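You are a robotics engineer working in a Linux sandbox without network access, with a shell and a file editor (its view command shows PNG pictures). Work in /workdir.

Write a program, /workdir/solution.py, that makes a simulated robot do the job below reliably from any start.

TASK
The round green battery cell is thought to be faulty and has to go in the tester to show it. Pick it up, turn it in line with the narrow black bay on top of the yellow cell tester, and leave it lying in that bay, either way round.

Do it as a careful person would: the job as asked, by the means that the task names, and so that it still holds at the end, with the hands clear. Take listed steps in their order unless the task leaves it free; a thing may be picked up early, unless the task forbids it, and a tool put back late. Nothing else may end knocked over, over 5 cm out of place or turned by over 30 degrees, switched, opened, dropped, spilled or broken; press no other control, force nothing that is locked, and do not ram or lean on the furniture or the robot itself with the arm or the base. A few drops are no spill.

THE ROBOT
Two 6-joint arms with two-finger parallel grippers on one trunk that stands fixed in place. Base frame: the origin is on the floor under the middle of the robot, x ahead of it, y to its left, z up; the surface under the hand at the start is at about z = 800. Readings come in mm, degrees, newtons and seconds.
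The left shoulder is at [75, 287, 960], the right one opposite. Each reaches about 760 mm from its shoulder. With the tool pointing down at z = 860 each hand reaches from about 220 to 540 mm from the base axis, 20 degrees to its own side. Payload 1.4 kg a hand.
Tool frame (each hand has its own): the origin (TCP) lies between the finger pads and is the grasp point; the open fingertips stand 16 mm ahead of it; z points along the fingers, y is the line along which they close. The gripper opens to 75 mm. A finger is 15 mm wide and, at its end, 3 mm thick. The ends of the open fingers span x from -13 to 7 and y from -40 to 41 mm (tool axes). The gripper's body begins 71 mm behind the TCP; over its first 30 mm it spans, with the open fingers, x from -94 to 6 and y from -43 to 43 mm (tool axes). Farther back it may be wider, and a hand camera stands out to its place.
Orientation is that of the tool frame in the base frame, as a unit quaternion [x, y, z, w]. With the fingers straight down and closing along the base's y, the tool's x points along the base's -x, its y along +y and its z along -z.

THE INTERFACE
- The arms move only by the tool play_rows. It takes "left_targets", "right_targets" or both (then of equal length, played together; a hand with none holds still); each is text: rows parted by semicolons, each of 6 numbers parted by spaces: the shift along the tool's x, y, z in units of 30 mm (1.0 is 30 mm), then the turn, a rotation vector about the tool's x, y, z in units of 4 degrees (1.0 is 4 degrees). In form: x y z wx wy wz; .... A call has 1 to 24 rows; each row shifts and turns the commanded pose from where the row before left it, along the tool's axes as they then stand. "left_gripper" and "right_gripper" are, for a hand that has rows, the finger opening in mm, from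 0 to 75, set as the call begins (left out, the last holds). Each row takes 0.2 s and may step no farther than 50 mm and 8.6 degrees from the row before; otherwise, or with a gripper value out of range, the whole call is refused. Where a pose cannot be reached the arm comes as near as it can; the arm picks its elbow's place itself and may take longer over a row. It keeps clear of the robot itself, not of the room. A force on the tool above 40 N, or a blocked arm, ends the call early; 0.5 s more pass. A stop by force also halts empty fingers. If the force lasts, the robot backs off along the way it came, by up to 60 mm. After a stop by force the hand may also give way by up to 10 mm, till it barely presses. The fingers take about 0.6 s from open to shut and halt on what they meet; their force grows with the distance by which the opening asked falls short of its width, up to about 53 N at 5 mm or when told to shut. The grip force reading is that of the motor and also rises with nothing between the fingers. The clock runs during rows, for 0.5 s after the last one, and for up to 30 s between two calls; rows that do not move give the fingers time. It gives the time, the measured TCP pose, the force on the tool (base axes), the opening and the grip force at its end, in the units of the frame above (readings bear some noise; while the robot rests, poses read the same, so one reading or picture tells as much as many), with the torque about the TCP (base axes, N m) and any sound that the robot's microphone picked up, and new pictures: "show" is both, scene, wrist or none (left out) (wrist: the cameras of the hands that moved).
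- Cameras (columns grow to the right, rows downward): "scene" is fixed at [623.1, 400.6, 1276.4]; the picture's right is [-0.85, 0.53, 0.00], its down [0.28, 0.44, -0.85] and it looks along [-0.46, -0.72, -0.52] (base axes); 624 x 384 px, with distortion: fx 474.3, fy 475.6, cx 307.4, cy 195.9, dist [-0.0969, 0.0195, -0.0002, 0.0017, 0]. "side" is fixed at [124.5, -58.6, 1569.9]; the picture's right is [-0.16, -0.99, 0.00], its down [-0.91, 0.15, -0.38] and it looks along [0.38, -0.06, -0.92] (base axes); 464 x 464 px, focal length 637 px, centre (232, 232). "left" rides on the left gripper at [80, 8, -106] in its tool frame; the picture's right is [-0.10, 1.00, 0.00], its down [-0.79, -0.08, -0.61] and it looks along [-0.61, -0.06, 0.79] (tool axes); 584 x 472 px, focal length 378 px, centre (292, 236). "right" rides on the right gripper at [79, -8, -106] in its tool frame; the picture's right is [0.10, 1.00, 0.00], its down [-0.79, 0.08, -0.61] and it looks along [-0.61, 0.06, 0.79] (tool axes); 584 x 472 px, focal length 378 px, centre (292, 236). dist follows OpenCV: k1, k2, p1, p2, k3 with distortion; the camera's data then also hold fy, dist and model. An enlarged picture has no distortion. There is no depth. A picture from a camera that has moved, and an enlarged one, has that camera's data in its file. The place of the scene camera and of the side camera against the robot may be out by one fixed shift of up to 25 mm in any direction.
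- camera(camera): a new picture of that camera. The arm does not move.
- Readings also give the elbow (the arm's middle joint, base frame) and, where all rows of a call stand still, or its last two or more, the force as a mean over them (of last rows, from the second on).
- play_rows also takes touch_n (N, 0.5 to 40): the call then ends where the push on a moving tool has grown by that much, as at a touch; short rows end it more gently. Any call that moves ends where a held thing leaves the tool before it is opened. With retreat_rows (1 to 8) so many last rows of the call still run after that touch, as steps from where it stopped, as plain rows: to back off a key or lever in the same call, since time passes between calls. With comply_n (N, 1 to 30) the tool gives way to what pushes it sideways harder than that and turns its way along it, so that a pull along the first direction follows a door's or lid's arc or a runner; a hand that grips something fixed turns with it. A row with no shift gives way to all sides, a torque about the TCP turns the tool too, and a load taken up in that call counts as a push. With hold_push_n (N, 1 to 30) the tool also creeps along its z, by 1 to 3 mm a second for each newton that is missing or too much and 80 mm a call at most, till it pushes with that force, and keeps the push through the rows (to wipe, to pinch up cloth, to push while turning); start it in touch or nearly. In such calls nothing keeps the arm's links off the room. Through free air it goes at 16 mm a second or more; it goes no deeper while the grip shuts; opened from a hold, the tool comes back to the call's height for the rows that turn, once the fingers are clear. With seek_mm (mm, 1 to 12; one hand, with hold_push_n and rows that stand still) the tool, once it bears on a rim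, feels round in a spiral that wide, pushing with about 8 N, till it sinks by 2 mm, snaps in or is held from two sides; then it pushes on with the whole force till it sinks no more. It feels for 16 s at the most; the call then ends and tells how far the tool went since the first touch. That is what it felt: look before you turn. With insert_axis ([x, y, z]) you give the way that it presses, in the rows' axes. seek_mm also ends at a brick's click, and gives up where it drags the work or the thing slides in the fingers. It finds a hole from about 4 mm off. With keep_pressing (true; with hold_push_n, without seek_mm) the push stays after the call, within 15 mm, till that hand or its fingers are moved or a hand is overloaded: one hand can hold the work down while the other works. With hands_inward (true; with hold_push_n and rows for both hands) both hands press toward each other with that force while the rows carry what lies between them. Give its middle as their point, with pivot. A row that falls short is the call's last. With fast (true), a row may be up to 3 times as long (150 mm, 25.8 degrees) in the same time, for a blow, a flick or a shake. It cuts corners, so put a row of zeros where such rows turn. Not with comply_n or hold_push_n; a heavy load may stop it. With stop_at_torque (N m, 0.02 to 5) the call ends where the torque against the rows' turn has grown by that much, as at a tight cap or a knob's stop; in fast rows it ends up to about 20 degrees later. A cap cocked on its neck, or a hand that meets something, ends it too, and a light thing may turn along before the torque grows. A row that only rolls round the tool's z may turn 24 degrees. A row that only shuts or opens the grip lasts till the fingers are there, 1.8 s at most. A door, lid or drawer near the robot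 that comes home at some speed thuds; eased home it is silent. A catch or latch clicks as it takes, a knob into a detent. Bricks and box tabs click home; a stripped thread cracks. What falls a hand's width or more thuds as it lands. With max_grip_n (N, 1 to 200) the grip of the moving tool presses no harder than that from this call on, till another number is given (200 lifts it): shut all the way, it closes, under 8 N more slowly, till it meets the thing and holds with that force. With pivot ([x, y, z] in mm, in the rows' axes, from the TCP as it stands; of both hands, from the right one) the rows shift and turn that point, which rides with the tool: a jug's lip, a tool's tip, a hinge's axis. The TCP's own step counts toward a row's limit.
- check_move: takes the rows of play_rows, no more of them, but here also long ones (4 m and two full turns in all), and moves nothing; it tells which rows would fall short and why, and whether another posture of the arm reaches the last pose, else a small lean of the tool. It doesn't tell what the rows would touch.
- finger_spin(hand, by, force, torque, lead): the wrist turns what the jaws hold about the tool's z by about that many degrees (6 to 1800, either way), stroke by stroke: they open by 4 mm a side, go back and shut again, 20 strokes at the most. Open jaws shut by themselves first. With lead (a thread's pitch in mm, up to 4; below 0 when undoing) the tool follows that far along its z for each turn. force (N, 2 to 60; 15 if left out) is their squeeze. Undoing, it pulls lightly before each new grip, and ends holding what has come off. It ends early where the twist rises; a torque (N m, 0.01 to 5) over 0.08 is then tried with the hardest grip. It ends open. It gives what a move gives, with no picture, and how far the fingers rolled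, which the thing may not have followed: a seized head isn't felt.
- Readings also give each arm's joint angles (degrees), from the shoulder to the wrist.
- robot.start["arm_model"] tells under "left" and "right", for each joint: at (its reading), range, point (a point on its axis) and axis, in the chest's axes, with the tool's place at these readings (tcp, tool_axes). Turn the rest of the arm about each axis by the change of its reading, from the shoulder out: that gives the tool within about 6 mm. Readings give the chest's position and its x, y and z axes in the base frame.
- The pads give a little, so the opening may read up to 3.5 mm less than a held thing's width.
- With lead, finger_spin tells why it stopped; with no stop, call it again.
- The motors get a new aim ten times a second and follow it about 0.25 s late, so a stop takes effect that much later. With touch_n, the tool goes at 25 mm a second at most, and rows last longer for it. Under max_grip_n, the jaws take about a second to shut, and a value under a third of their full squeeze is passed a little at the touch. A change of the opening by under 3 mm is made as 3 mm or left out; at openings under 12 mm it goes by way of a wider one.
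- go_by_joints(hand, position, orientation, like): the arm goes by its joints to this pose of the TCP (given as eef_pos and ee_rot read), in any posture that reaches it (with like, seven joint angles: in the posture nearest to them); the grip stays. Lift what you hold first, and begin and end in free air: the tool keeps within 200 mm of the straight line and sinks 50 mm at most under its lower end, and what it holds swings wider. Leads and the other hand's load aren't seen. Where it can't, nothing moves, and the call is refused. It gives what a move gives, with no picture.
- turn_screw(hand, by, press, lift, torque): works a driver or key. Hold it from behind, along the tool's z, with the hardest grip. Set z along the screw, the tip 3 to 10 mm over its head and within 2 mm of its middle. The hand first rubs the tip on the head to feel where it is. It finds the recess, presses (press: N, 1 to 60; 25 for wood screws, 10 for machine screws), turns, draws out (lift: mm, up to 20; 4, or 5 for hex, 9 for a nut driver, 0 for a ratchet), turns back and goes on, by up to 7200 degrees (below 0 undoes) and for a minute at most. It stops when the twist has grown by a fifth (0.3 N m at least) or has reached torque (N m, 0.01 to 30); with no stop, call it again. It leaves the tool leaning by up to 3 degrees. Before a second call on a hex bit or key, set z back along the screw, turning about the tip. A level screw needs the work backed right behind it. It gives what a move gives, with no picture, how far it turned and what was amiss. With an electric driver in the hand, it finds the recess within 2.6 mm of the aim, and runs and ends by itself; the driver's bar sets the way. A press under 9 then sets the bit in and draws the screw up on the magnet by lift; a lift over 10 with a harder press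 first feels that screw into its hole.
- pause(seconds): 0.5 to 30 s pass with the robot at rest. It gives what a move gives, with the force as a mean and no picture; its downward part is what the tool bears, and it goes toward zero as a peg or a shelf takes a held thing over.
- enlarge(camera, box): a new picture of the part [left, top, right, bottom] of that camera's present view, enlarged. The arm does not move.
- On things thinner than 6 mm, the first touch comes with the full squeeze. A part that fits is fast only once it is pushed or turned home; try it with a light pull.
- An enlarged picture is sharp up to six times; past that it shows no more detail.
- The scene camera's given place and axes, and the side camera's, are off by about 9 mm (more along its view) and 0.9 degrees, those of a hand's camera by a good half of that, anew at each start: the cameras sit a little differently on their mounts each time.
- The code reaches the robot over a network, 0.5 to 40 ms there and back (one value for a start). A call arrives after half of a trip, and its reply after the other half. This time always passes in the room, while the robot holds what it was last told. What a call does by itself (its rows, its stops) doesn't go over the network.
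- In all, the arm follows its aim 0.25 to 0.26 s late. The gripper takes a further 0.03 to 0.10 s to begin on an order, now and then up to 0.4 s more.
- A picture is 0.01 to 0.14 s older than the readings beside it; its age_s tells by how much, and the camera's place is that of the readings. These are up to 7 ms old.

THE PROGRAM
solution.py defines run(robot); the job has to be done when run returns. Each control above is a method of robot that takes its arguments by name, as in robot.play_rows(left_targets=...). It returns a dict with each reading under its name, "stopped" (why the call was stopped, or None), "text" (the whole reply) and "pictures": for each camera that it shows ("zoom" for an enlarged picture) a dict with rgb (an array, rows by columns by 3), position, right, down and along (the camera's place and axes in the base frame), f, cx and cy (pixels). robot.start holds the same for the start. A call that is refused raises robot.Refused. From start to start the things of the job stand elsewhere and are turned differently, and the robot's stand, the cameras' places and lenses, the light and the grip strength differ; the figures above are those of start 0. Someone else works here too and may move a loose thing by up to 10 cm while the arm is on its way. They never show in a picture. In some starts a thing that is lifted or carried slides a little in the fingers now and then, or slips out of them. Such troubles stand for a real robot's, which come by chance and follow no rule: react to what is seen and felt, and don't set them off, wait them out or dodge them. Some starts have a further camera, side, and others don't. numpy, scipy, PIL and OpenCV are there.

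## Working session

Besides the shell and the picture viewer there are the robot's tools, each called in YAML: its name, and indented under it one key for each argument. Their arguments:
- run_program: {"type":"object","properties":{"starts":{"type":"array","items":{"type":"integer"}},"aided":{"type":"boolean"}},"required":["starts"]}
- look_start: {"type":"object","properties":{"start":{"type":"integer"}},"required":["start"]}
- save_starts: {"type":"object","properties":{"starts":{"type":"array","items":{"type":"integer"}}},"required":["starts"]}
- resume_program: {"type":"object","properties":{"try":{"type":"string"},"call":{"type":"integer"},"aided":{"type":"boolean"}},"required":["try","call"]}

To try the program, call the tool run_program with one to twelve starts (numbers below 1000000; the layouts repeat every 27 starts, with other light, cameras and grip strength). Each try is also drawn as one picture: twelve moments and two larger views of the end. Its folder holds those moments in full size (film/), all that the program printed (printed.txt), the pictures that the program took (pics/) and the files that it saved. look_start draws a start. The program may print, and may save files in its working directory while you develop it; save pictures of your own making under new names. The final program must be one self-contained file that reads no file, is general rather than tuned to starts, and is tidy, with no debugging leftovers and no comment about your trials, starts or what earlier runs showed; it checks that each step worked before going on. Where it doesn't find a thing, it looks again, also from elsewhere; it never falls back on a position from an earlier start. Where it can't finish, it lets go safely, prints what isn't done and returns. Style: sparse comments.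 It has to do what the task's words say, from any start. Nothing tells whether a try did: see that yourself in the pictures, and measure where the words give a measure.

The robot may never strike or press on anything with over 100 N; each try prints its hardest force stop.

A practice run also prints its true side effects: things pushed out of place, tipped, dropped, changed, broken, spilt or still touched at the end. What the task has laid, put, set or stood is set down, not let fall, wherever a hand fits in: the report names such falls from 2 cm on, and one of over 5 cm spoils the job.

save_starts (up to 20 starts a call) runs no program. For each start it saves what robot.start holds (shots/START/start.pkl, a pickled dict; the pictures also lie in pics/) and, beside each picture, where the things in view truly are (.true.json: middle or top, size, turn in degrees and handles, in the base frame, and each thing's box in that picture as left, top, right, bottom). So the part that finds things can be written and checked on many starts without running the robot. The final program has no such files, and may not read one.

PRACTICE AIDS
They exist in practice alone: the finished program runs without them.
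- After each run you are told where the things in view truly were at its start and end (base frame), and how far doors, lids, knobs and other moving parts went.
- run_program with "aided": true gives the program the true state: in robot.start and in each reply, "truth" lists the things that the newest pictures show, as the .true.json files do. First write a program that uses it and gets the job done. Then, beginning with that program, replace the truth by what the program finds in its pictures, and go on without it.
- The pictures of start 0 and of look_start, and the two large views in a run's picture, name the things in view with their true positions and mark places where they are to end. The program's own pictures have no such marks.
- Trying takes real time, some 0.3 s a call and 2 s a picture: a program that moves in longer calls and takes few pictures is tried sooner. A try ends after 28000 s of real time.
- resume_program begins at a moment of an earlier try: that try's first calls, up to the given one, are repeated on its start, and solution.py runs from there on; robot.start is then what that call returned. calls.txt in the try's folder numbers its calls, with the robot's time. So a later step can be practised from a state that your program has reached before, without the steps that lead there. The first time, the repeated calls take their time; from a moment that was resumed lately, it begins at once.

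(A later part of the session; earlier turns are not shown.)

run_program:
  starts: [126,127,128,129,130,131,132,133,134]

```text
start 126: the program ran to its end; ended at 83 s after 78 calls; force stops 0; side effects: none; picture: runs/021_start126/film.png
truly, at the start (base frame, mm): rechargeable cell middle [321.0, 87.0, 807.0], turned 99.0 degrees; tester bay top [511.0, 84.0, 822.0], turned 0.0 degrees; rechargeable cell middle [391.0, -150.0, 807.0], turned -90.0 degrees; parts scale tare button middle [489.0, 205.0, 819.0], slid to -0.0 (shut 0.0, open 2.0); tester spring contact middle [486.0, 84.0, 829.0], slid to -0.0 (shut 0.0, open 4.0); parts scale middle [575.0, 260.0, 809.0], turned -90.0 degrees; cell tester middle [511.0, 60.0, 817.0], turned 0.0 degrees; load test button middle [538.0, 40.0, 825.0], slid to -0.0 (shut 0.0, open 3.0); direction pad middle [527.0, -148.0, 806.0], turned -90.0 degrees; compartment divider middle [539.0, -193.0, 821.0], turned -90.0 degrees; direction pad middle [544.0, -174.0, 806.0], turned -65.0 degrees; flex film bag middle [559.0, -218.0, 841.0], its own corners [[534.0, -181.0, 842.0], [538.0, -258.0, 837.0], [577.0, -248.0, 842.0], [586.0, -184.0, 841.0]], 100% lying open; flex film bag middle [566.0, -227.0, 840.0], its own corners [[531.0, -176.0, 841.0], [534.0, -273.0, 835.0], [598.0, -276.0, 841.0], [602.0, -183.0, 837.0]], 100% lying open; parts dish middle [560.0, 460.0, 821.0], turned -90.0 degrees; battery cover middle [584.0, -201.0, 805.0], turned -91.0 degrees; organiser lid middle [587.0, -253.0, 849.0], turned to -0.0 degrees (shut 0.0, open 185.0)
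truly, at the end (base frame, mm): rechargeable cell middle [511.0, 85.0, 829.0], turned -180.0 degrees; tester bay top [510.0, 84.0, 822.0], turned 0.0 degrees; tester spring contact middle [484.0, 84.0, 829.0], slid to 1.4 (shut 0.0, open 4.0); cell tester middle [511.0, 60.0, 817.0], turned 0.0 degrees; load test button middle [538.0, 40.0, 825.0], slid to -0.0 (shut 0.0, open 3.0); parts scale tare button middle [489.0, 205.0, 819.0], slid to -0.0 (shut 0.0, open 2.0); parts scale middle [575.0, 260.0, 809.0], turned -90.0 degrees; direction pad middle [527.0, -148.0, 806.0], turned -90.0 degrees; rechargeable cell middle [391.0, -150.0, 807.0], turned -90.0 degrees; direction pad middle [544.0, -174.0, 806.0], turned -65.0 degrees; compartment divider middle [539.0, -193.0, 821.0], turned -90.0 degrees; rechargeable cell middle [714.0, -90.0, 807.0], turned -63.0 degrees; charge button middle [778.0, 140.0, 827.0], slid to -0.0 (shut 0.0, open 3.0); compartment divider middle [539.0, -309.0, 821.0], turned -90.0 degrees; large two-key contact pad middle [533.0, -338.0, 806.0], turned -90.0 degrees; flex film bag middle [559.0, -218.0, 841.0], its own corners [[534.0, -181.0, 842.0], [538.0, -258.0, 837.0], [577.0, -248.0, 842.0], [586.0, -184.0, 841.0]], 100% lying open
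truly, parts that move: parts scale tare button slides from 0 (shut) to 2 (open) mm: -0 at the start, -0 to -0 on the way, -0 at the end; tester spring contact slides from 0 (shut) to 4 (open) mm: -0 at the start, -0 to 1.4 on the way, 1.4 at the end; load test button slides from 0 (shut) to 3 (open) mm: -0 at the start, -0 to -0 on the way, -0 at the end; organiser lid turns from 0 (shut) to 185 (open) degrees: -0 at the start, -0 to -0 on the way, -0 at the end; charge button slides from 0 (shut) to 3 (open) mm: -0 at the start, -0 to -0 on the way, -0 at the end
The green cell lies in the tester's bay.

start 127: the program ran to its end; ended at 119 s after 129 calls; force stops 0; side effects: none; picture: runs/021_start127/film.png
truly, at the start (base frame, mm): rechargeable cell middle [404.0, -91.0, 807.0], turned -160.0 degrees; tester bay top [440.0, 34.0, 822.0], turned 0.0 degrees; rechargeable cell middle [320.0, -200.0, 807.0], turned -90.0 degrees; tester spring contact middle [415.0, 34.0, 829.0], slid to -0.0 (shut 0.0, open 4.0); cell tester middle [440.0, 10.0, 817.0], turned 0.0 degrees; load test button middle [467.0, -10.0, 825.0], slid to -0.0 (shut 0.0, open 3.0); parts scale tare button middle [539.0, 155.0, 819.0], slid to -0.0 (shut 0.0, open 2.0); direction pad middle [577.0, -198.0, 806.0], turned -90.0 degrees; compartment divider middle [589.0, -243.0, 821.0], turned -90.0 degrees; direction pad middle [594.0, -224.0, 806.0], turned -65.0 degrees; flex film bag middle [609.0, -268.0, 841.0], its own corners [[584.0, -231.0, 842.0], [588.0, -308.0, 837.0], [627.0, -298.0, 842.0], [636.0, -234.0, 841.0]], 100% lying open; flex film bag middle [616.0, -277.0, 840.0], its own corners [[581.0, -226.0, 841.0], [584.0, -323.0, 835.0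], [648.0, -326.0, 841.0], [651.0, -233.0, 837.0]], 100% lying open; compartment divider middle [589.0, -359.0, 821.0], turned -90.0 degrees; battery cover middle [634.0, -251.0, 805.0], turned -91.0 degrees; organiser lid middle [637.0, -303.0, 849.0], turned to -0.0 degrees (shut 0.0, open 185.0); battery pack middle [652.0, -240.0, 805.0], turned -89.0 degrees
truly, at the end (base frame, mm): rechargeable cell middle [439.0, 37.0, 829.0], turned -179.0 degrees; tester bay top [438.0, 35.0, 822.0], turned 2.0 degrees; tester spring contact middle [412.0, 35.0, 829.0], slid to 1.4 (shut 0.0, open 4.0); cell tester middle [439.0, 11.0, 817.0], turned 2.0 degrees; load test button middle [467.0, -8.0, 825.0], slid to -0.0 (shut 0.0, open 3.0); parts scale tare button middle [539.0, 155.0, 819.0], slid to -0.0 (shut 0.0, open 2.0); rechargeable cell middle [320.0, -200.0, 807.0], turned -90.0 degrees; parts scale middle [625.0, 210.0, 809.0], turned -90.0 degrees; direction pad middle [577.0, -198.0, 806.0], turned -90.0 degrees; direction pad middle [594.0, -224.0, 806.0], turned -65.0 degrees; compartment divider middle [589.0, -243.0, 821.0], turned -90.0 degrees; flex film bag middle [609.0, -268.0, 841.0], its own corners [[584.0, -231.0, 842.0], [588.0, -308.0, 837.0], [627.0, -298.0, 842.0], [636.0, -234.0, 841.0]], 100% lying open; battery cover middle [634.0, -251.0, 805.0], turned -91.0 degrees; flex film bag middle [616.0, -277.0, 840.0], its own corners [[581.0, -226.0, 841.0], [584.0, -323.0, 835.0], [648.0, -326.0, 841.0], [651.0, -233.0, 837.0]], 100% lying open; battery pack middle [652.0, -240.0, 805.0], turned -89.0 degrees; light guide middle [661.0, -262.0, 808.0], turned -90.0 degrees
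truly, parts that move: tester spring contact slides from 0 (shut) to 4 (open) mm: -0 at the start, -0 to 1.4 on the way, 1.4 at the end; load test button slides from 0 (shut) to 3 (open) mm: -0 at the start, -0 to -0 on the way, -0 at the end; parts scale tare button slides from 0 (shut) to 2 (open) mm: -0 at the start, -0 to -0 on the way, -0 at the end; organiser lid turns from 0 (shut) to 185 (open) degrees: -0 at the start, -0 to -0 on the way, -0 at the end
The green cell lies in the tester's bay.

start 128: the program ran to its end; ended at 171 s after 129 calls; force stops 0; side effects: none; picture: runs/021_start128/film.png
truly, at the start (base frame, mm): rechargeable cell middle [395.0, -117.0, 807.0], turned 35.0 degrees; tester bay top [534.0, 34.0, 822.0], turned 0.0 degrees; rechargeable cell middle [414.0, -200.0, 807.0], turned -90.0 degrees; parts scale tare button middle [489.0, 155.0, 819.0], slid to -0.0 (shut 0.0, open 2.0); tester spring contact middle [509.0, 34.0, 829.0], slid to -0.0 (shut 0.0, open 4.0); direction pad middle [527.0, -198.0, 806.0], turned -90.0 degrees; cell tester middle [534.0, 10.0, 817.0], turned 0.0 degrees; compartment divider middle [539.0, -243.0, 821.0], turned -90.0 degrees; direction pad middle [544.0, -224.0, 806.0], turned -65.0 degrees; flex film bag middle [559.0, -268.0, 841.0], its own corners [[534.0, -231.0, 842.0], [538.0, -308.0, 837.0], [577.0, -298.0, 842.0], [586.0, -234.0, 841.0]], 100% lying open; load test button middle [561.0, -10.0, 825.0], slid to -0.0 (shut 0.0, open 3.0); parts scale middle [575.0, 210.0, 809.0], turned -90.0 degrees; flex film bag middle [566.0, -277.0, 840.0], its own corners [[531.0, -226.0, 841.0], [534.0, -323.0, 835.0], [598.0, -326.0, 841.0], [601.0, -233.0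, 837.0]], 100% lying open; organiser lid middle [587.0, -303.0, 849.0], turned to -0.0 degrees (shut 0.0, open 185.0); battery cover middle [584.0, -251.0, 805.0], turned -91.0 degrees; compartment divider middle [539.0, -359.0, 821.0], turned -90.0 degrees
truly, at the end (base frame, mm): rechargeable cell middle [395.0, -117.0, 807.0], turned 35.0 degrees; tester bay top [534.0, 34.0, 822.0], turned 0.0 degrees; tester spring contact middle [509.0, 34.0, 829.0], slid to -0.0 (shut 0.0, open 4.0); cell tester middle [534.0, 10.0, 817.0], turned 0.0 degrees; load test button middle [561.0, -10.0, 825.0], slid to -0.0 (shut 0.0, open 3.0); parts scale tare button middle [489.0, 155.0, 819.0], slid to -0.0 (shut 0.0, open 2.0); parts scale middle [575.0, 210.0, 809.0], turned -90.0 degrees; rechargeable cell middle [414.0, -200.0, 807.0], turned -90.0 degrees; direction pad middle [527.0, -198.0, 806.0], turned -90.0 degrees; direction pad middle [544.0, -224.0, 806.0], turned -65.0 degrees; compartment divider middle [539.0, -243.0, 821.0], turned -90.0 degrees; rechargeable cell middle [714.0, -140.0, 807.0], turned -63.0 degrees; charge button middle [778.0, 90.0, 827.0], slid to -0.0 (shut 0.0, open 3.0); compartment divider middle [539.0, -359.0, 821.0], turned -90.0 degrees; flex film bag middle [559.0, -268.0, 841.0], its own corners [[534.0, -231.0, 842.0], [538.0, -308.0, 837.0], [577.0, -298.0, 842.0], [586.0, -234.0, 841.0]], 100% lying open; battery pack middle [602.0, -240.0, 805.0], turned -89.0 degrees
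truly, parts that move: parts scale tare button slides from 0 (shut) to 2 (open) mm: -0 at the start, -0 to -0 on the way, -0 at the end; tester spring contact slides from 0 (shut) to 4 (open) mm: -0 at the start, -0 to -0 on the way, -0 at the end; load test button slides from 0 (shut) to 3 (open) mm: -0 at the start, -0 to -0 on the way, -0 at the end; organiser lid turns from 0 (shut) to 185 (open) degrees: -0 at the start, -0 to -0 on the way, -0 at the end; charge button slides from 0 (shut) to 3 (open) mm: -0 at the start, -0 to -0 on the way, -0 at the end
trouble: the hand cannot get a view
trouble: the hand cannot get a view
trouble: the hand cannot get a view
trouble: the hand cannot get a view
trouble: the hand cannot get a view
trouble: the hand cannot get a view
trouble: the hand cannot get a view
trouble: the hand cannot get a view
trouble: the hand cannot get a view
trouble: the hand cannot get a view
Not done: the hand cannot get a view.

start 129: the program ran to its end; ended at 114 s after 147 calls; force stops 0; side effects: none; picture: runs/021_start129/film.png
truly, at the start (base frame, mm): rechargeable cell middle [212.0, 39.0, 807.0], turned 81.0 degrees; tester bay top [418.0, 84.0, 822.0], turned 0.0 degrees; rechargeable cell middle [298.0, -150.0, 807.0], turned -90.0 degrees; tester spring contact middle [393.0, 84.0, 829.0], slid to -0.0 (shut 0.0, open 4.0); load test button middle [445.0, 40.0, 825.0], slid to -0.0 (shut 0.0, open 3.0); cell tester middle [418.0, 60.0, 817.0], turned 0.0 degrees; parts scale tare button middle [489.0, 205.0, 819.0], slid to -0.0 (shut 0.0, open 2.0); parts scale middle [575.0, 260.0, 809.0], turned -90.0 degrees; direction pad middle [527.0, -148.0, 806.0], turned -90.0 degrees; direction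 pad middle [544.0, -174.0, 806.0], turned -65.0 degrees; parts dish middle [560.0, 460.0, 821.0], turned -90.0 degrees; battery cover middle [584.0, -201.0, 805.0], turned -91.0 degrees; organiser lid middle [587.0, -253.0, 849.0], turned to -0.0 degrees (shut 0.0, open 185.0); battery pack middle [602.0, -190.0, 805.0], turned -89.0 degrees; compartment divider middle [539.0, -309.0, 821.0], turned -90.0 degrees; parts organiser middle [587.0, -247.0, 821.0], turned -90.0 degrees
truly, at the end (base frame, mm): rechargeable cell middle [418.0, 83.0, 829.0], turned -180.0 degrees; tester bay top [417.0, 84.0, 822.0], turned 0.0 degrees; tester spring contact middle [391.0, 84.0, 829.0], slid to 1.4 (shut 0.0, open 4.0); load test button middle [445.0, 40.0, 825.0], slid to -0.0 (shut 0.0, open 3.0); cell tester middle [418.0, 60.0, 817.0], turned 0.0 degrees; parts scale tare button middle [489.0, 205.0, 819.0], slid to -0.0 (shut 0.0, open 2.0); rechargeable cell middle [298.0, -150.0, 807.0], turned -90.0 degrees; parts scale middle [575.0, 260.0, 809.0], turned -90.0 degrees; direction pad middle [527.0, -148.0, 806.0], turned -90.0 degrees; direction pad middle [544.0, -174.0, 806.0], turned -65.0 degrees; compartment divider middle [539.0, -309.0, 821.0], turned -90.0 degrees; large two-key contact pad middle [533.0, -338.0, 806.0], turned -90.0 degrees; wide four-key contact pad middle [545.0, -340.0, 803.0], turned -90.0 degrees; round four-way contact pad middle [548.0, -293.0, 803.0], turned -90.0 degrees; diamond four-key contact pad middle [551.0, -347.0, 805.0], turned -90.0 degrees; battery cover middle [584.0, -201.0, 805.0], turned -91.0 degrees
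truly, parts that move: tester spring contact slides from 0 (shut) to 4 (open) mm: -0 at the start, -0 to 1.5 on the way, 1.4 at the end; load test button slides from 0 (shut) to 3 (open) mm: -0 at the start, -0 to -0 on the way, -0 at the end; parts scale tare button slides from 0 (shut) to 2 (open) mm: -0 at the start, -0 to -0 on the way, -0 at the end; organiser lid turns from 0 (shut) to 185 (open) degrees: -0 at the start, -0 to -0 on the way, -0 at the end; organiser latch turns from 0 (shut) to 80 (open) degrees: -0 at the start, -0 to -0 on the way, -0 at the end
trouble: the cell is not where it was
The green cell lies in the tester's bay.

start 130: the program ran to its end; ended at 92 s after 100 calls; force stops 0; side effects: none; picture: runs/021_start130/film.png
truly, at the start (base frame, mm): rechargeable cell middle [301.0, 0.0, 807.0], turned -164.0 degrees; tester bay top [420.0, 134.0, 822.0], turned 0.0 degrees; rechargeable cell middle [300.0, -100.0, 807.0], turned -90.0 degrees; tester spring contact middle [395.0, 134.0, 829.0], slid to -0.0 (shut 0.0, open 4.0); cell tester middle [420.0, 110.0, 817.0], turned 0.0 degrees; load test button middle [447.0, 90.0, 825.0], slid to -0.0 (shut 0.0, open 3.0); parts scale tare button middle [489.0, 255.0, 819.0], slid to -0.0 (shut 0.0, open 2.0); direction pad middle [527.0, -98.0, 806.0], turned -90.0 degrees; compartment divider middle [539.0, -143.0, 821.0], turned -90.0 degrees; direction pad middle [544.0, -124.0, 806.0], turned -65.0 degrees; flex film bag middle [559.0, -168.0, 841.0], its own corners [[534.0, -131.0, 842.0], [538.0, -208.0, 837.0], [577.0, -198.0, 842.0], [586.0, -134.0, 841.0]], 100% lying open; flex film bag middle [566.0, -177.0, 840.0], its own corners [[531.0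, -126.0, 841.0], [534.0, -223.0, 835.0], [598.0, -226.0, 841.0], [602.0, -133.0, 837.0]], 100% lying open; compartment divider middle [539.0, -259.0, 821.0], turned -90.0 degrees; organiser lid middle [587.0, -203.0, 849.0], turned to -0.0 degrees (shut 0.0, open 185.0); battery cover middle [584.0, -151.0, 805.0], turned -91.0 degrees; round four-way contact pad middle [548.0, -243.0, 803.0], turned -90.0 degrees
truly, at the end (base frame, mm): rechargeable cell middle [421.0, 134.0, 829.0], turned -180.0 degrees; tester bay top [419.0, 134.0, 822.0], turned 0.0 degrees; tester spring contact middle [393.0, 134.0, 829.0], slid to 1.4 (shut 0.0, open 4.0); load test button middle [447.0, 90.0, 825.0], slid to -0.0 (shut 0.0, open 3.0); cell tester middle [420.0, 110.0, 817.0], turned 0.0 degrees; parts scale tare button middle [489.0, 255.0, 819.0], slid to -0.0 (shut 0.0, open 2.0); parts scale middle [575.0, 310.0, 809.0], turned -90.0 degrees; direction pad middle [527.0, -98.0, 806.0], turned -90.0 degrees; rechargeable cell middle [300.0, -100.0, 807.0], turned -90.0 degrees; direction pad middle [544.0, -124.0, 806.0], turned -65.0 degrees; compartment divider middle [539.0, -143.0, 821.0], turned -90.0 degrees; large two-key contact pad middle [533.0, -288.0, 806.0], turned -90.0 degrees; compartment divider middle [539.0, -259.0, 821.0], turned -90.0 degrees; wide four-key contact pad middle [545.0, -290.0, 803.0], turned -90.0 degrees; diamond four-key contact pad middle [551.0, -297.0, 805.0], turned -90.0 degrees; flex film bag middle [559.0, -168.0, 841.0], its own corners [[534.0, -131.0, 842.0], [538.0, -208.0, 837.0], [577.0, -198.0, 842.0], [586.0, -134.0, 841.0]], 100% lying open
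truly, parts that move: tester spring contact slides from 0 (shut) to 4 (open) mm: -0 at the start, -0 to 1.5 on the way, 1.4 at the end; load test button slides from 0 (shut) to 3 (open) mm: -0 at the start, -0 to -0 on the way, -0 at the end; parts scale tare button slides from 0 (shut) to 2 (open) mm: -0 at the start, -0 to -0 on the way, -0 at the end; organiser lid turns from 0 (shut) to 185 (open) degrees: -0 at the start, -0 to -0 on the way, -0 at the end
The green cell lies in the tester's bay.

start 131: the program ran to its end; ended at 122 s after 113 calls; force stops 0; side effects: none; picture: runs/021_start131/film.png
truly, at the start (base frame, mm): rechargeable cell middle [222.0, -94.0, 807.0], turned -148.0 degrees; tester bay top [459.0, -28.0, 822.0], turned 0.0 degrees; tester spring contact middle [435.0, -28.0, 829.0], slid to -0.0 (shut 0.0, open 4.0); rechargeable cell middle [340.0, -262.0, 807.0], turned -90.0 degrees; cell tester middle [460.0, -52.0, 817.0], turned 0.0 degrees; parts scale tare button middle [489.0, 155.0, 819.0], slid to -0.0 (shut 0.0, open 2.0); load test button middle [487.0, -72.0, 825.0], slid to -0.0 (shut 0.0, open 3.0); direction pad middle [527.0, -198.0, 806.0], turned -90.0 degrees; compartment divider middle [539.0, -243.0, 821.0], turned -90.0 degrees; flex film bag middle [559.0, -268.0, 841.0], its own corners [[534.0, -231.0, 842.0], [538.0, -308.0, 837.0], [577.0, -298.0, 842.0], [586.0, -234.0, 841.0]], 100% lying open; direction pad middle [544.0, -224.0, 806.0], turned -65.0 degrees; flex film bag middle [566.0, -277.0, 840.0], its own corners [[531.0, -226.0, 841.0], [534.0, -323.0, 835.0], [598.0, -326.0, 841.0], [601.0, -233.0, 837.0]], 100% lying open; organiser lid middle [587.0, -303.0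, 849.0], turned to -0.0 degrees (shut 0.0, open 185.0); parts scale middle [575.0, 210.0, 809.0], turned -90.0 degrees; battery cover middle [584.0, -251.0, 805.0], turned -91.0 degrees; battery pack middle [602.0, -240.0, 805.0], turned -89.0 degrees
truly, at the end (base frame, mm): rechargeable cell middle [461.0, -28.0, 829.0], turned 180.0 degrees; tester bay top [460.0, -28.0, 822.0], turned 0.0 degrees; tester spring contact middle [433.0, -28.0, 829.0], slid to 1.4 (shut 0.0, open 4.0); load test button middle [487.0, -72.0, 825.0], slid to -0.0 (shut 0.0, open 3.0); cell tester middle [460.0, -52.0, 817.0], turned 0.0 degrees; parts scale tare button middle [489.0, 155.0, 819.0], slid to -0.0 (shut 0.0, open 2.0); direction pad middle [527.0, -198.0, 806.0], turned -90.0 degrees; direction pad middle [544.0, -224.0, 806.0], turned -65.0 degrees; rechargeable cell middle [340.0, -262.0, 807.0], turned -90.0 degrees; flex film bag middle [566.0, -277.0, 840.0], its own corners [[531.0, -226.0, 841.0], [534.0, -323.0, 835.0], [598.0, -326.0, 841.0], [601.0, -233.0, 837.0]], 100% lying open; battery cover middle [584.0, -251.0, 805.0], turned -91.0 degrees; battery pack middle [602.0, -240.0, 805.0], turned -89.0 degrees; parts scale middle [575.0, 210.0, 809.0], turned -90.0 degrees; light guide middle [611.0, -262.0, 808.0], turned -90.0 degrees; mini screwdriver middle [637.0, -247.0, 805.0], turned -90.0 degrees; pry tool middle [613.0, -255.0, 803.0], turned -90.0 degrees
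truly, parts that move: tester spring contact slides from 0 (shut) to 4 (open) mm: -0 at the start, -0 to 1.6 on the way, 1.4 at the end; parts scale tare button slides from 0 (shut) to 2 (open) mm: -0 at the start, -0 to -0 on the way, -0 at the end; load test button slides from 0 (shut) to 3 (open) mm: -0 at the start, -0 to -0 on the way, -0 at the end; organiser lid turns from 0 (shut) to 185 (open) degrees: -0 at the start, -0 to -0 on the way, -0 at the end
trouble: a pose is out of the arm's reach
The green cell lies in the tester's bay.

start 132: the program ran to its end; ended at 153 s after 120 calls; force stops 0; side effects: none; picture: runs/021_start132/film.png
truly, at the start (base frame, mm): rechargeable cell middle [357.0, -89.0, 807.0], turned 38.0 degrees; tester bay top [384.0, 84.0, 822.0], turned 0.0 degrees; rechargeable cell middle [264.0, -150.0, 807.0], turned -90.0 degrees; tester spring contact middle [359.0, 84.0, 829.0], slid to -0.0 (shut 0.0, open 4.0); load test button middle [411.0, 40.0, 825.0], slid to -0.0 (shut 0.0, open 3.0); cell tester middle [384.0, 60.0, 817.0], turned 0.0 degrees; direction pad middle [527.0, -148.0, 806.0], turned -90.0 degrees; compartment divider middle [539.0, -193.0, 821.0], turned -90.0 degrees; direction pad middle [544.0, -174.0, 806.0], turned -65.0 degrees; flex film bag middle [559.0, -218.0, 841.0], its own corners [[534.0, -181.0, 842.0], [538.0, -258.0, 837.0], [577.0, -248.0, 842.0], [586.0, -184.0, 841.0]], 100% lying open; flex film bag middle [566.0, -227.0, 840.0], its own corners [[531.0, -176.0, 841.0], [534.0, -273.0, 835.0], [598.0, -276.0, 841.0], [602.0, -183.0, 837.0]], 100% lying open; parts scale tare button middle [489.0, 205.0, 819.0], slid to -0.0 (shut 0.0, open 2.0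); battery cover middle [584.0, -201.0, 805.0], turned -91.0 degrees; organiser lid middle [587.0, -253.0, 849.0], turned to -0.0 degrees (shut 0.0, open 185.0); compartment divider middle [539.0, -309.0, 821.0], turned -90.0 degrees; battery pack middle [602.0, -190.0, 805.0], turned -89.0 degrees
truly, at the end (base frame, mm): rechargeable cell middle [357.0, -89.0, 807.0], turned 38.0 degrees; tester bay top [384.0, 84.0, 822.0], turned 0.0 degrees; tester spring contact middle [359.0, 84.0, 829.0], slid to -0.0 (shut 0.0, open 4.0); load test button middle [411.0, 40.0, 825.0], slid to -0.0 (shut 0.0, open 3.0); cell tester middle [384.0, 60.0, 817.0], turned 0.0 degrees; parts scale tare button middle [489.0, 205.0, 819.0], slid to -0.0 (shut 0.0, open 2.0); rechargeable cell middle [264.0, -150.0, 807.0], turned -90.0 degrees; parts scale middle [575.0, 260.0, 809.0], turned -90.0 degrees; direction pad middle [527.0, -148.0, 806.0], turned -90.0 degrees; compartment divider middle [539.0, -309.0, 821.0], turned -90.0 degrees; large two-key contact pad middle [533.0, -338.0, 806.0], turned -90.0 degrees; direction pad middle [544.0, -174.0, 806.0], turned -65.0 degrees; wide four-key contact pad middle [545.0, -340.0, 803.0], turned -90.0 degrees; compartment divider middle [539.0, -193.0, 821.0], turned -90.0 degrees; round four-way contact pad middle [548.0, -293.0, 803.0], turned -90.0 degrees; diamond four-key contact pad middle [551.0, -347.0, 805.0], turned -90.0 degrees
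truly, parts that move: tester spring contact slides from 0 (shut) to 4 (open) mm: -0 at the start, -0 to -0 on the way, -0 at the end; load test button slides from 0 (shut) to 3 (open) mm: -0 at the start, -0 to -0 on the way, -0 at the end; parts scale tare button slides from 0 (shut) to 2 (open) mm: -0 at the start, -0 to -0 on the way, -0 at the end; organiser lid turns from 0 (shut) to 185 (open) degrees: -0 at the start, -0 to -0 on the way, -0 at the end; controller direction pad slides from 0 (shut) to 2 (open) mm: -0 at the start, -0 to -0 on the way, -0 at the end
trouble: the hand cannot get a view
trouble: the hand cannot get a view
trouble: the hand cannot get a view
trouble: the hand cannot get a view
trouble: the hand cannot get a view
trouble: the hand cannot get a view
trouble: the hand cannot get a view
trouble: the hand cannot get a view
trouble: the hand cannot get a view
trouble: the hand cannot get a view
Not done: the hand cannot get a view.

start 133: the program ran to its end; ended at 376 s after 384 calls; force stops 0; side effects: none; picture: runs/021_start133/film.png
truly, at the start (base frame, mm): rechargeable cell middle [311.0, -52.0, 807.0], turned 117.0 degrees; tester bay top [459.0, -53.0, 822.0], turned 0.0 degrees; rechargeable cell middle [340.0, -287.0, 807.0], turned -90.0 degrees; tester spring contact middle [435.0, -53.0, 829.0], slid to -0.0 (shut 0.0, open 4.0); cell tester middle [460.0, -77.0, 817.0], turned 0.0 degrees; load test button middle [487.0, -97.0, 825.0], slid to -0.0 (shut 0.0, open 3.0); direction pad middle [527.0, -198.0, 806.0], turned -90.0 degrees; parts scale tare button middle [489.0, 155.0, 819.0], slid to -0.0 (shut 0.0, open 2.0); compartment divider middle [539.0, -243.0, 821.0], turned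 -90.0 degrees; direction pad middle [544.0, -224.0, 806.0], turned -65.0 degrees; flex film bag middle [559.0, -268.0, 841.0], its own corners [[534.0, -231.0, 842.0], [538.0, -308.0, 837.0], [577.0, -298.0, 842.0], [586.0, -234.0, 841.0]], 100% lying open; flex film bag middle [566.0, -277.0, 840.0], its own corners [[531.0, -226.0, 841.0], [534.0, -323.0, 835.0], [598.0, -326.0, 841.0], [601.0, -233.0, 837.0]], 100% lying open; battery cover middle [584.0, -251.0, 805.0], turned -91.0 degrees; organiser lid middle [587.0, -303.0, 849.0], turned to -0.0 degrees (shut 0.0, open 185.0); compartment divider middle [539.0, -359.0, 821.0], turned -90.0 degrees; round four-way contact pad middle [547.0, -343.0, 803.0], turned -90.0 degrees
truly, at the end (base frame, mm): rechargeable cell middle [311.0, -52.0, 807.0], turned 117.0 degrees; tester bay top [459.0, -53.0, 822.0], turned 0.0 degrees; tester spring contact middle [435.0, -53.0, 829.0], slid to -0.0 (shut 0.0, open 4.0); cell tester middle [460.0, -77.0, 817.0], turned 0.0 degrees; load test button middle [487.0, -97.0, 825.0], slid to -0.0 (shut 0.0, open 3.0); rechargeable cell middle [340.0, -287.0, 807.0], turned -90.0 degrees; direction pad middle [527.0, -198.0, 806.0], turned -90.0 degrees; parts scale tare button middle [489.0, 155.0, 819.0], slid to -0.0 (shut 0.0, open 2.0); direction pad middle [544.0, -224.0, 806.0], turned -65.0 degrees; compartment divider middle [539.0, -243.0, 821.0], turned -90.0 degrees; flex film bag middle [559.0, -268.0, 841.0], its own corners [[534.0, -231.0, 842.0], [538.0, -308.0, 837.0], [577.0, -298.0, 842.0], [586.0, -234.0, 841.0]], 100% lying open; parts dish middle [560.0, 410.0, 821.0], turned -90.0 degrees; flex film bag middle [566.0, -277.0, 840.0], its own corners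 [[531.0, -226.0, 841.0], [534.0, -323.0, 835.0], [598.0, -326.0, 841.0], [601.0, -233.0, 837.0]], 100% lying open; battery cover middle [584.0, -251.0, 805.0], turned -91.0 degrees; parts scale middle [575.0, 210.0, 809.0], turned -90.0 degrees; organiser lid middle [587.0, -303.0, 849.0], turned to -0.0 degrees (shut 0.0, open 185.0)
truly, parts that move: tester spring contact slides from 0 (shut) to 4 (open) mm: -0 at the start, -0 to -0 on the way, -0 at the end; load test button slides from 0 (shut) to 3 (open) mm: -0 at the start, -0 to -0 on the way, -0 at the end; parts scale tare button slides from 0 (shut) to 2 (open) mm: -0 at the start, -0 to -0 on the way, -0 at the end; organiser lid turns from 0 (shut) to 185 (open) degrees: -0 at the start, -0 to -0 on the way, -0 at the end
trouble: the cell is not where it was
trouble: the cell is not where it was
trouble: the cell is not where it was
trouble: the cell is not where it was
trouble: the cell is not where it was
trouble: the cell is not where it was
trouble: the cell is not where it was
trouble: the cell is not where it was
trouble: the cell is not where it was
trouble: the cell is not where it was
Not done: the cell is not where it was.

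start 134: the program ran to its end; ended at 106 s after 112 calls; force stops 0; side effects: none; picture: runs/021_start134/film.png
truly, at the start (base frame, mm): rechargeable cell middle [386.0, 114.0, 807.0], turned 92.0 degrees; tester bay top [460.0, 63.0, 822.0], turned 0.0 degrees; rechargeable cell middle [340.0, -171.0, 807.0], turned -90.0 degrees; tester spring contact middle [435.0, 63.0, 829.0], slid to -0.0 (shut 0.0, open 4.0); parts scale tare button middle [489.0, 155.0, 819.0], slid to -0.0 (shut 0.0, open 2.0); cell tester middle [460.0, 39.0, 817.0], turned 0.0 degrees; load test button middle [487.0, 19.0, 825.0], slid to -0.0 (shut 0.0, open 3.0); parts scale middle [575.0, 210.0, 809.0], turned -90.0 degrees; parts dish middle [560.0, 410.0, 821.0], turned -90.0 degrees; flex film bag middle [566.0, -277.0, 840.0], its own corners [[531.0, -226.0, 841.0], [534.0, -323.0, 835.0], [598.0, -326.0, 841.0], [601.0, -233.0, 837.0]], 100% lying open; organiser lid middle [587.0, -303.0, 849.0], turned to -0.0 degrees (shut 0.0, open 185.0); compartment divider middle [539.0, -359.0, 821.0], turned -90.0 degrees; parts organiser middle [587.0, -297.0, 821.0], turned -90.0 degrees; round four-way contact pad middle [547.0, -343.0, 803.0], turned -90.0 degrees; cleaner degas button middle [721.0, 333.0, 866.0], slid to -0.0 (shut 0.0, open 3.0); cleaner start button middle [721.0, 360.0, 866.0], slid to -0.0 (shut 0.0, open 3.0)
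truly, at the end (base frame, mm): rechargeable cell middle [457.0, 63.0, 829.0], turned -177.0 degrees; tester bay top [456.0, 64.0, 822.0], turned 3.0 degrees; tester spring contact middle [430.0, 63.0, 829.0], slid to 1.4 (shut 0.0, open 4.0); load test button middle [486.0, 21.0, 825.0], slid to -0.0 (shut 0.0, open 3.0); cell tester middle [458.0, 40.0, 817.0], turned 3.0 degrees; parts scale tare button middle [489.0, 155.0, 819.0], slid to -0.0 (shut 0.0, open 2.0); parts scale middle [575.0, 210.0, 809.0], turned -90.0 degrees; rechargeable cell middle [340.0, -171.0, 807.0], turned -90.0 degrees; compartment divider middle [539.0, -359.0, 821.0], turned -90.0 degrees; flex film bag middle [559.0, -268.0, 841.0], its own corners [[534.0, -231.0, 842.0], [538.0, -308.0, 837.0], [577.0, -298.0, 842.0], [586.0, -234.0, 841.0]], 100% lying open; round four-way contact pad middle [547.0, -343.0, 803.0], turned -90.0 degrees; flex film bag middle [566.0, -277.0, 840.0], its own corners [[531.0, -226.0, 841.0], [534.0, -323.0, 835.0], [598.0, -326.0, 841.0], [601.0, -233.0, 837.0]], 100% lying open; charge button middle [778.0, 90.0, 827.0], slid to -0.0 (shut 0.0, open 3.0); glossy ribbed trigger middle [580.0, -343.0, 834.0], turned -90.0 degrees; organiser lid middle [587.0, -303.0, 849.0], turned to -0.0 degrees (shut 0.0, open 185.0); pointed trigger middle [580.0, -333.0, 825.0], turned -89.0 degrees
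truly, parts that move: tester spring contact slides from 0 (shut) to 4 (open) mm: -0 at the start, -0 to 1.4 on the way, 1.4 at the end; parts scale tare button slides from 0 (shut) to 2 (open) mm: -0 at the start, -0 to -0 on the way, -0 at the end; load test button slides from 0 (shut) to 3 (open) mm: -0 at the start, -0 to -0 on the way, -0 at the end; organiser lid turns from 0 (shut) to 185 (open) degrees: -0 at the start, -0 to -0 on the way, -0 at the end; cleaner degas button slides from 0 (shut) to 3 (open) mm: -0 at the start, -0 to -0 on the way, -0 at the end; cleaner start button slides from 0 (shut) to 3 (open) mm: -0 at the start, -0 to -0 on the way, -0 at the end; charge button slides from 0 (shut) to 3 (open) mm: -0 at the start, -0 to -0 on the way, -0 at the end
The green cell lies in the tester's bay.
```

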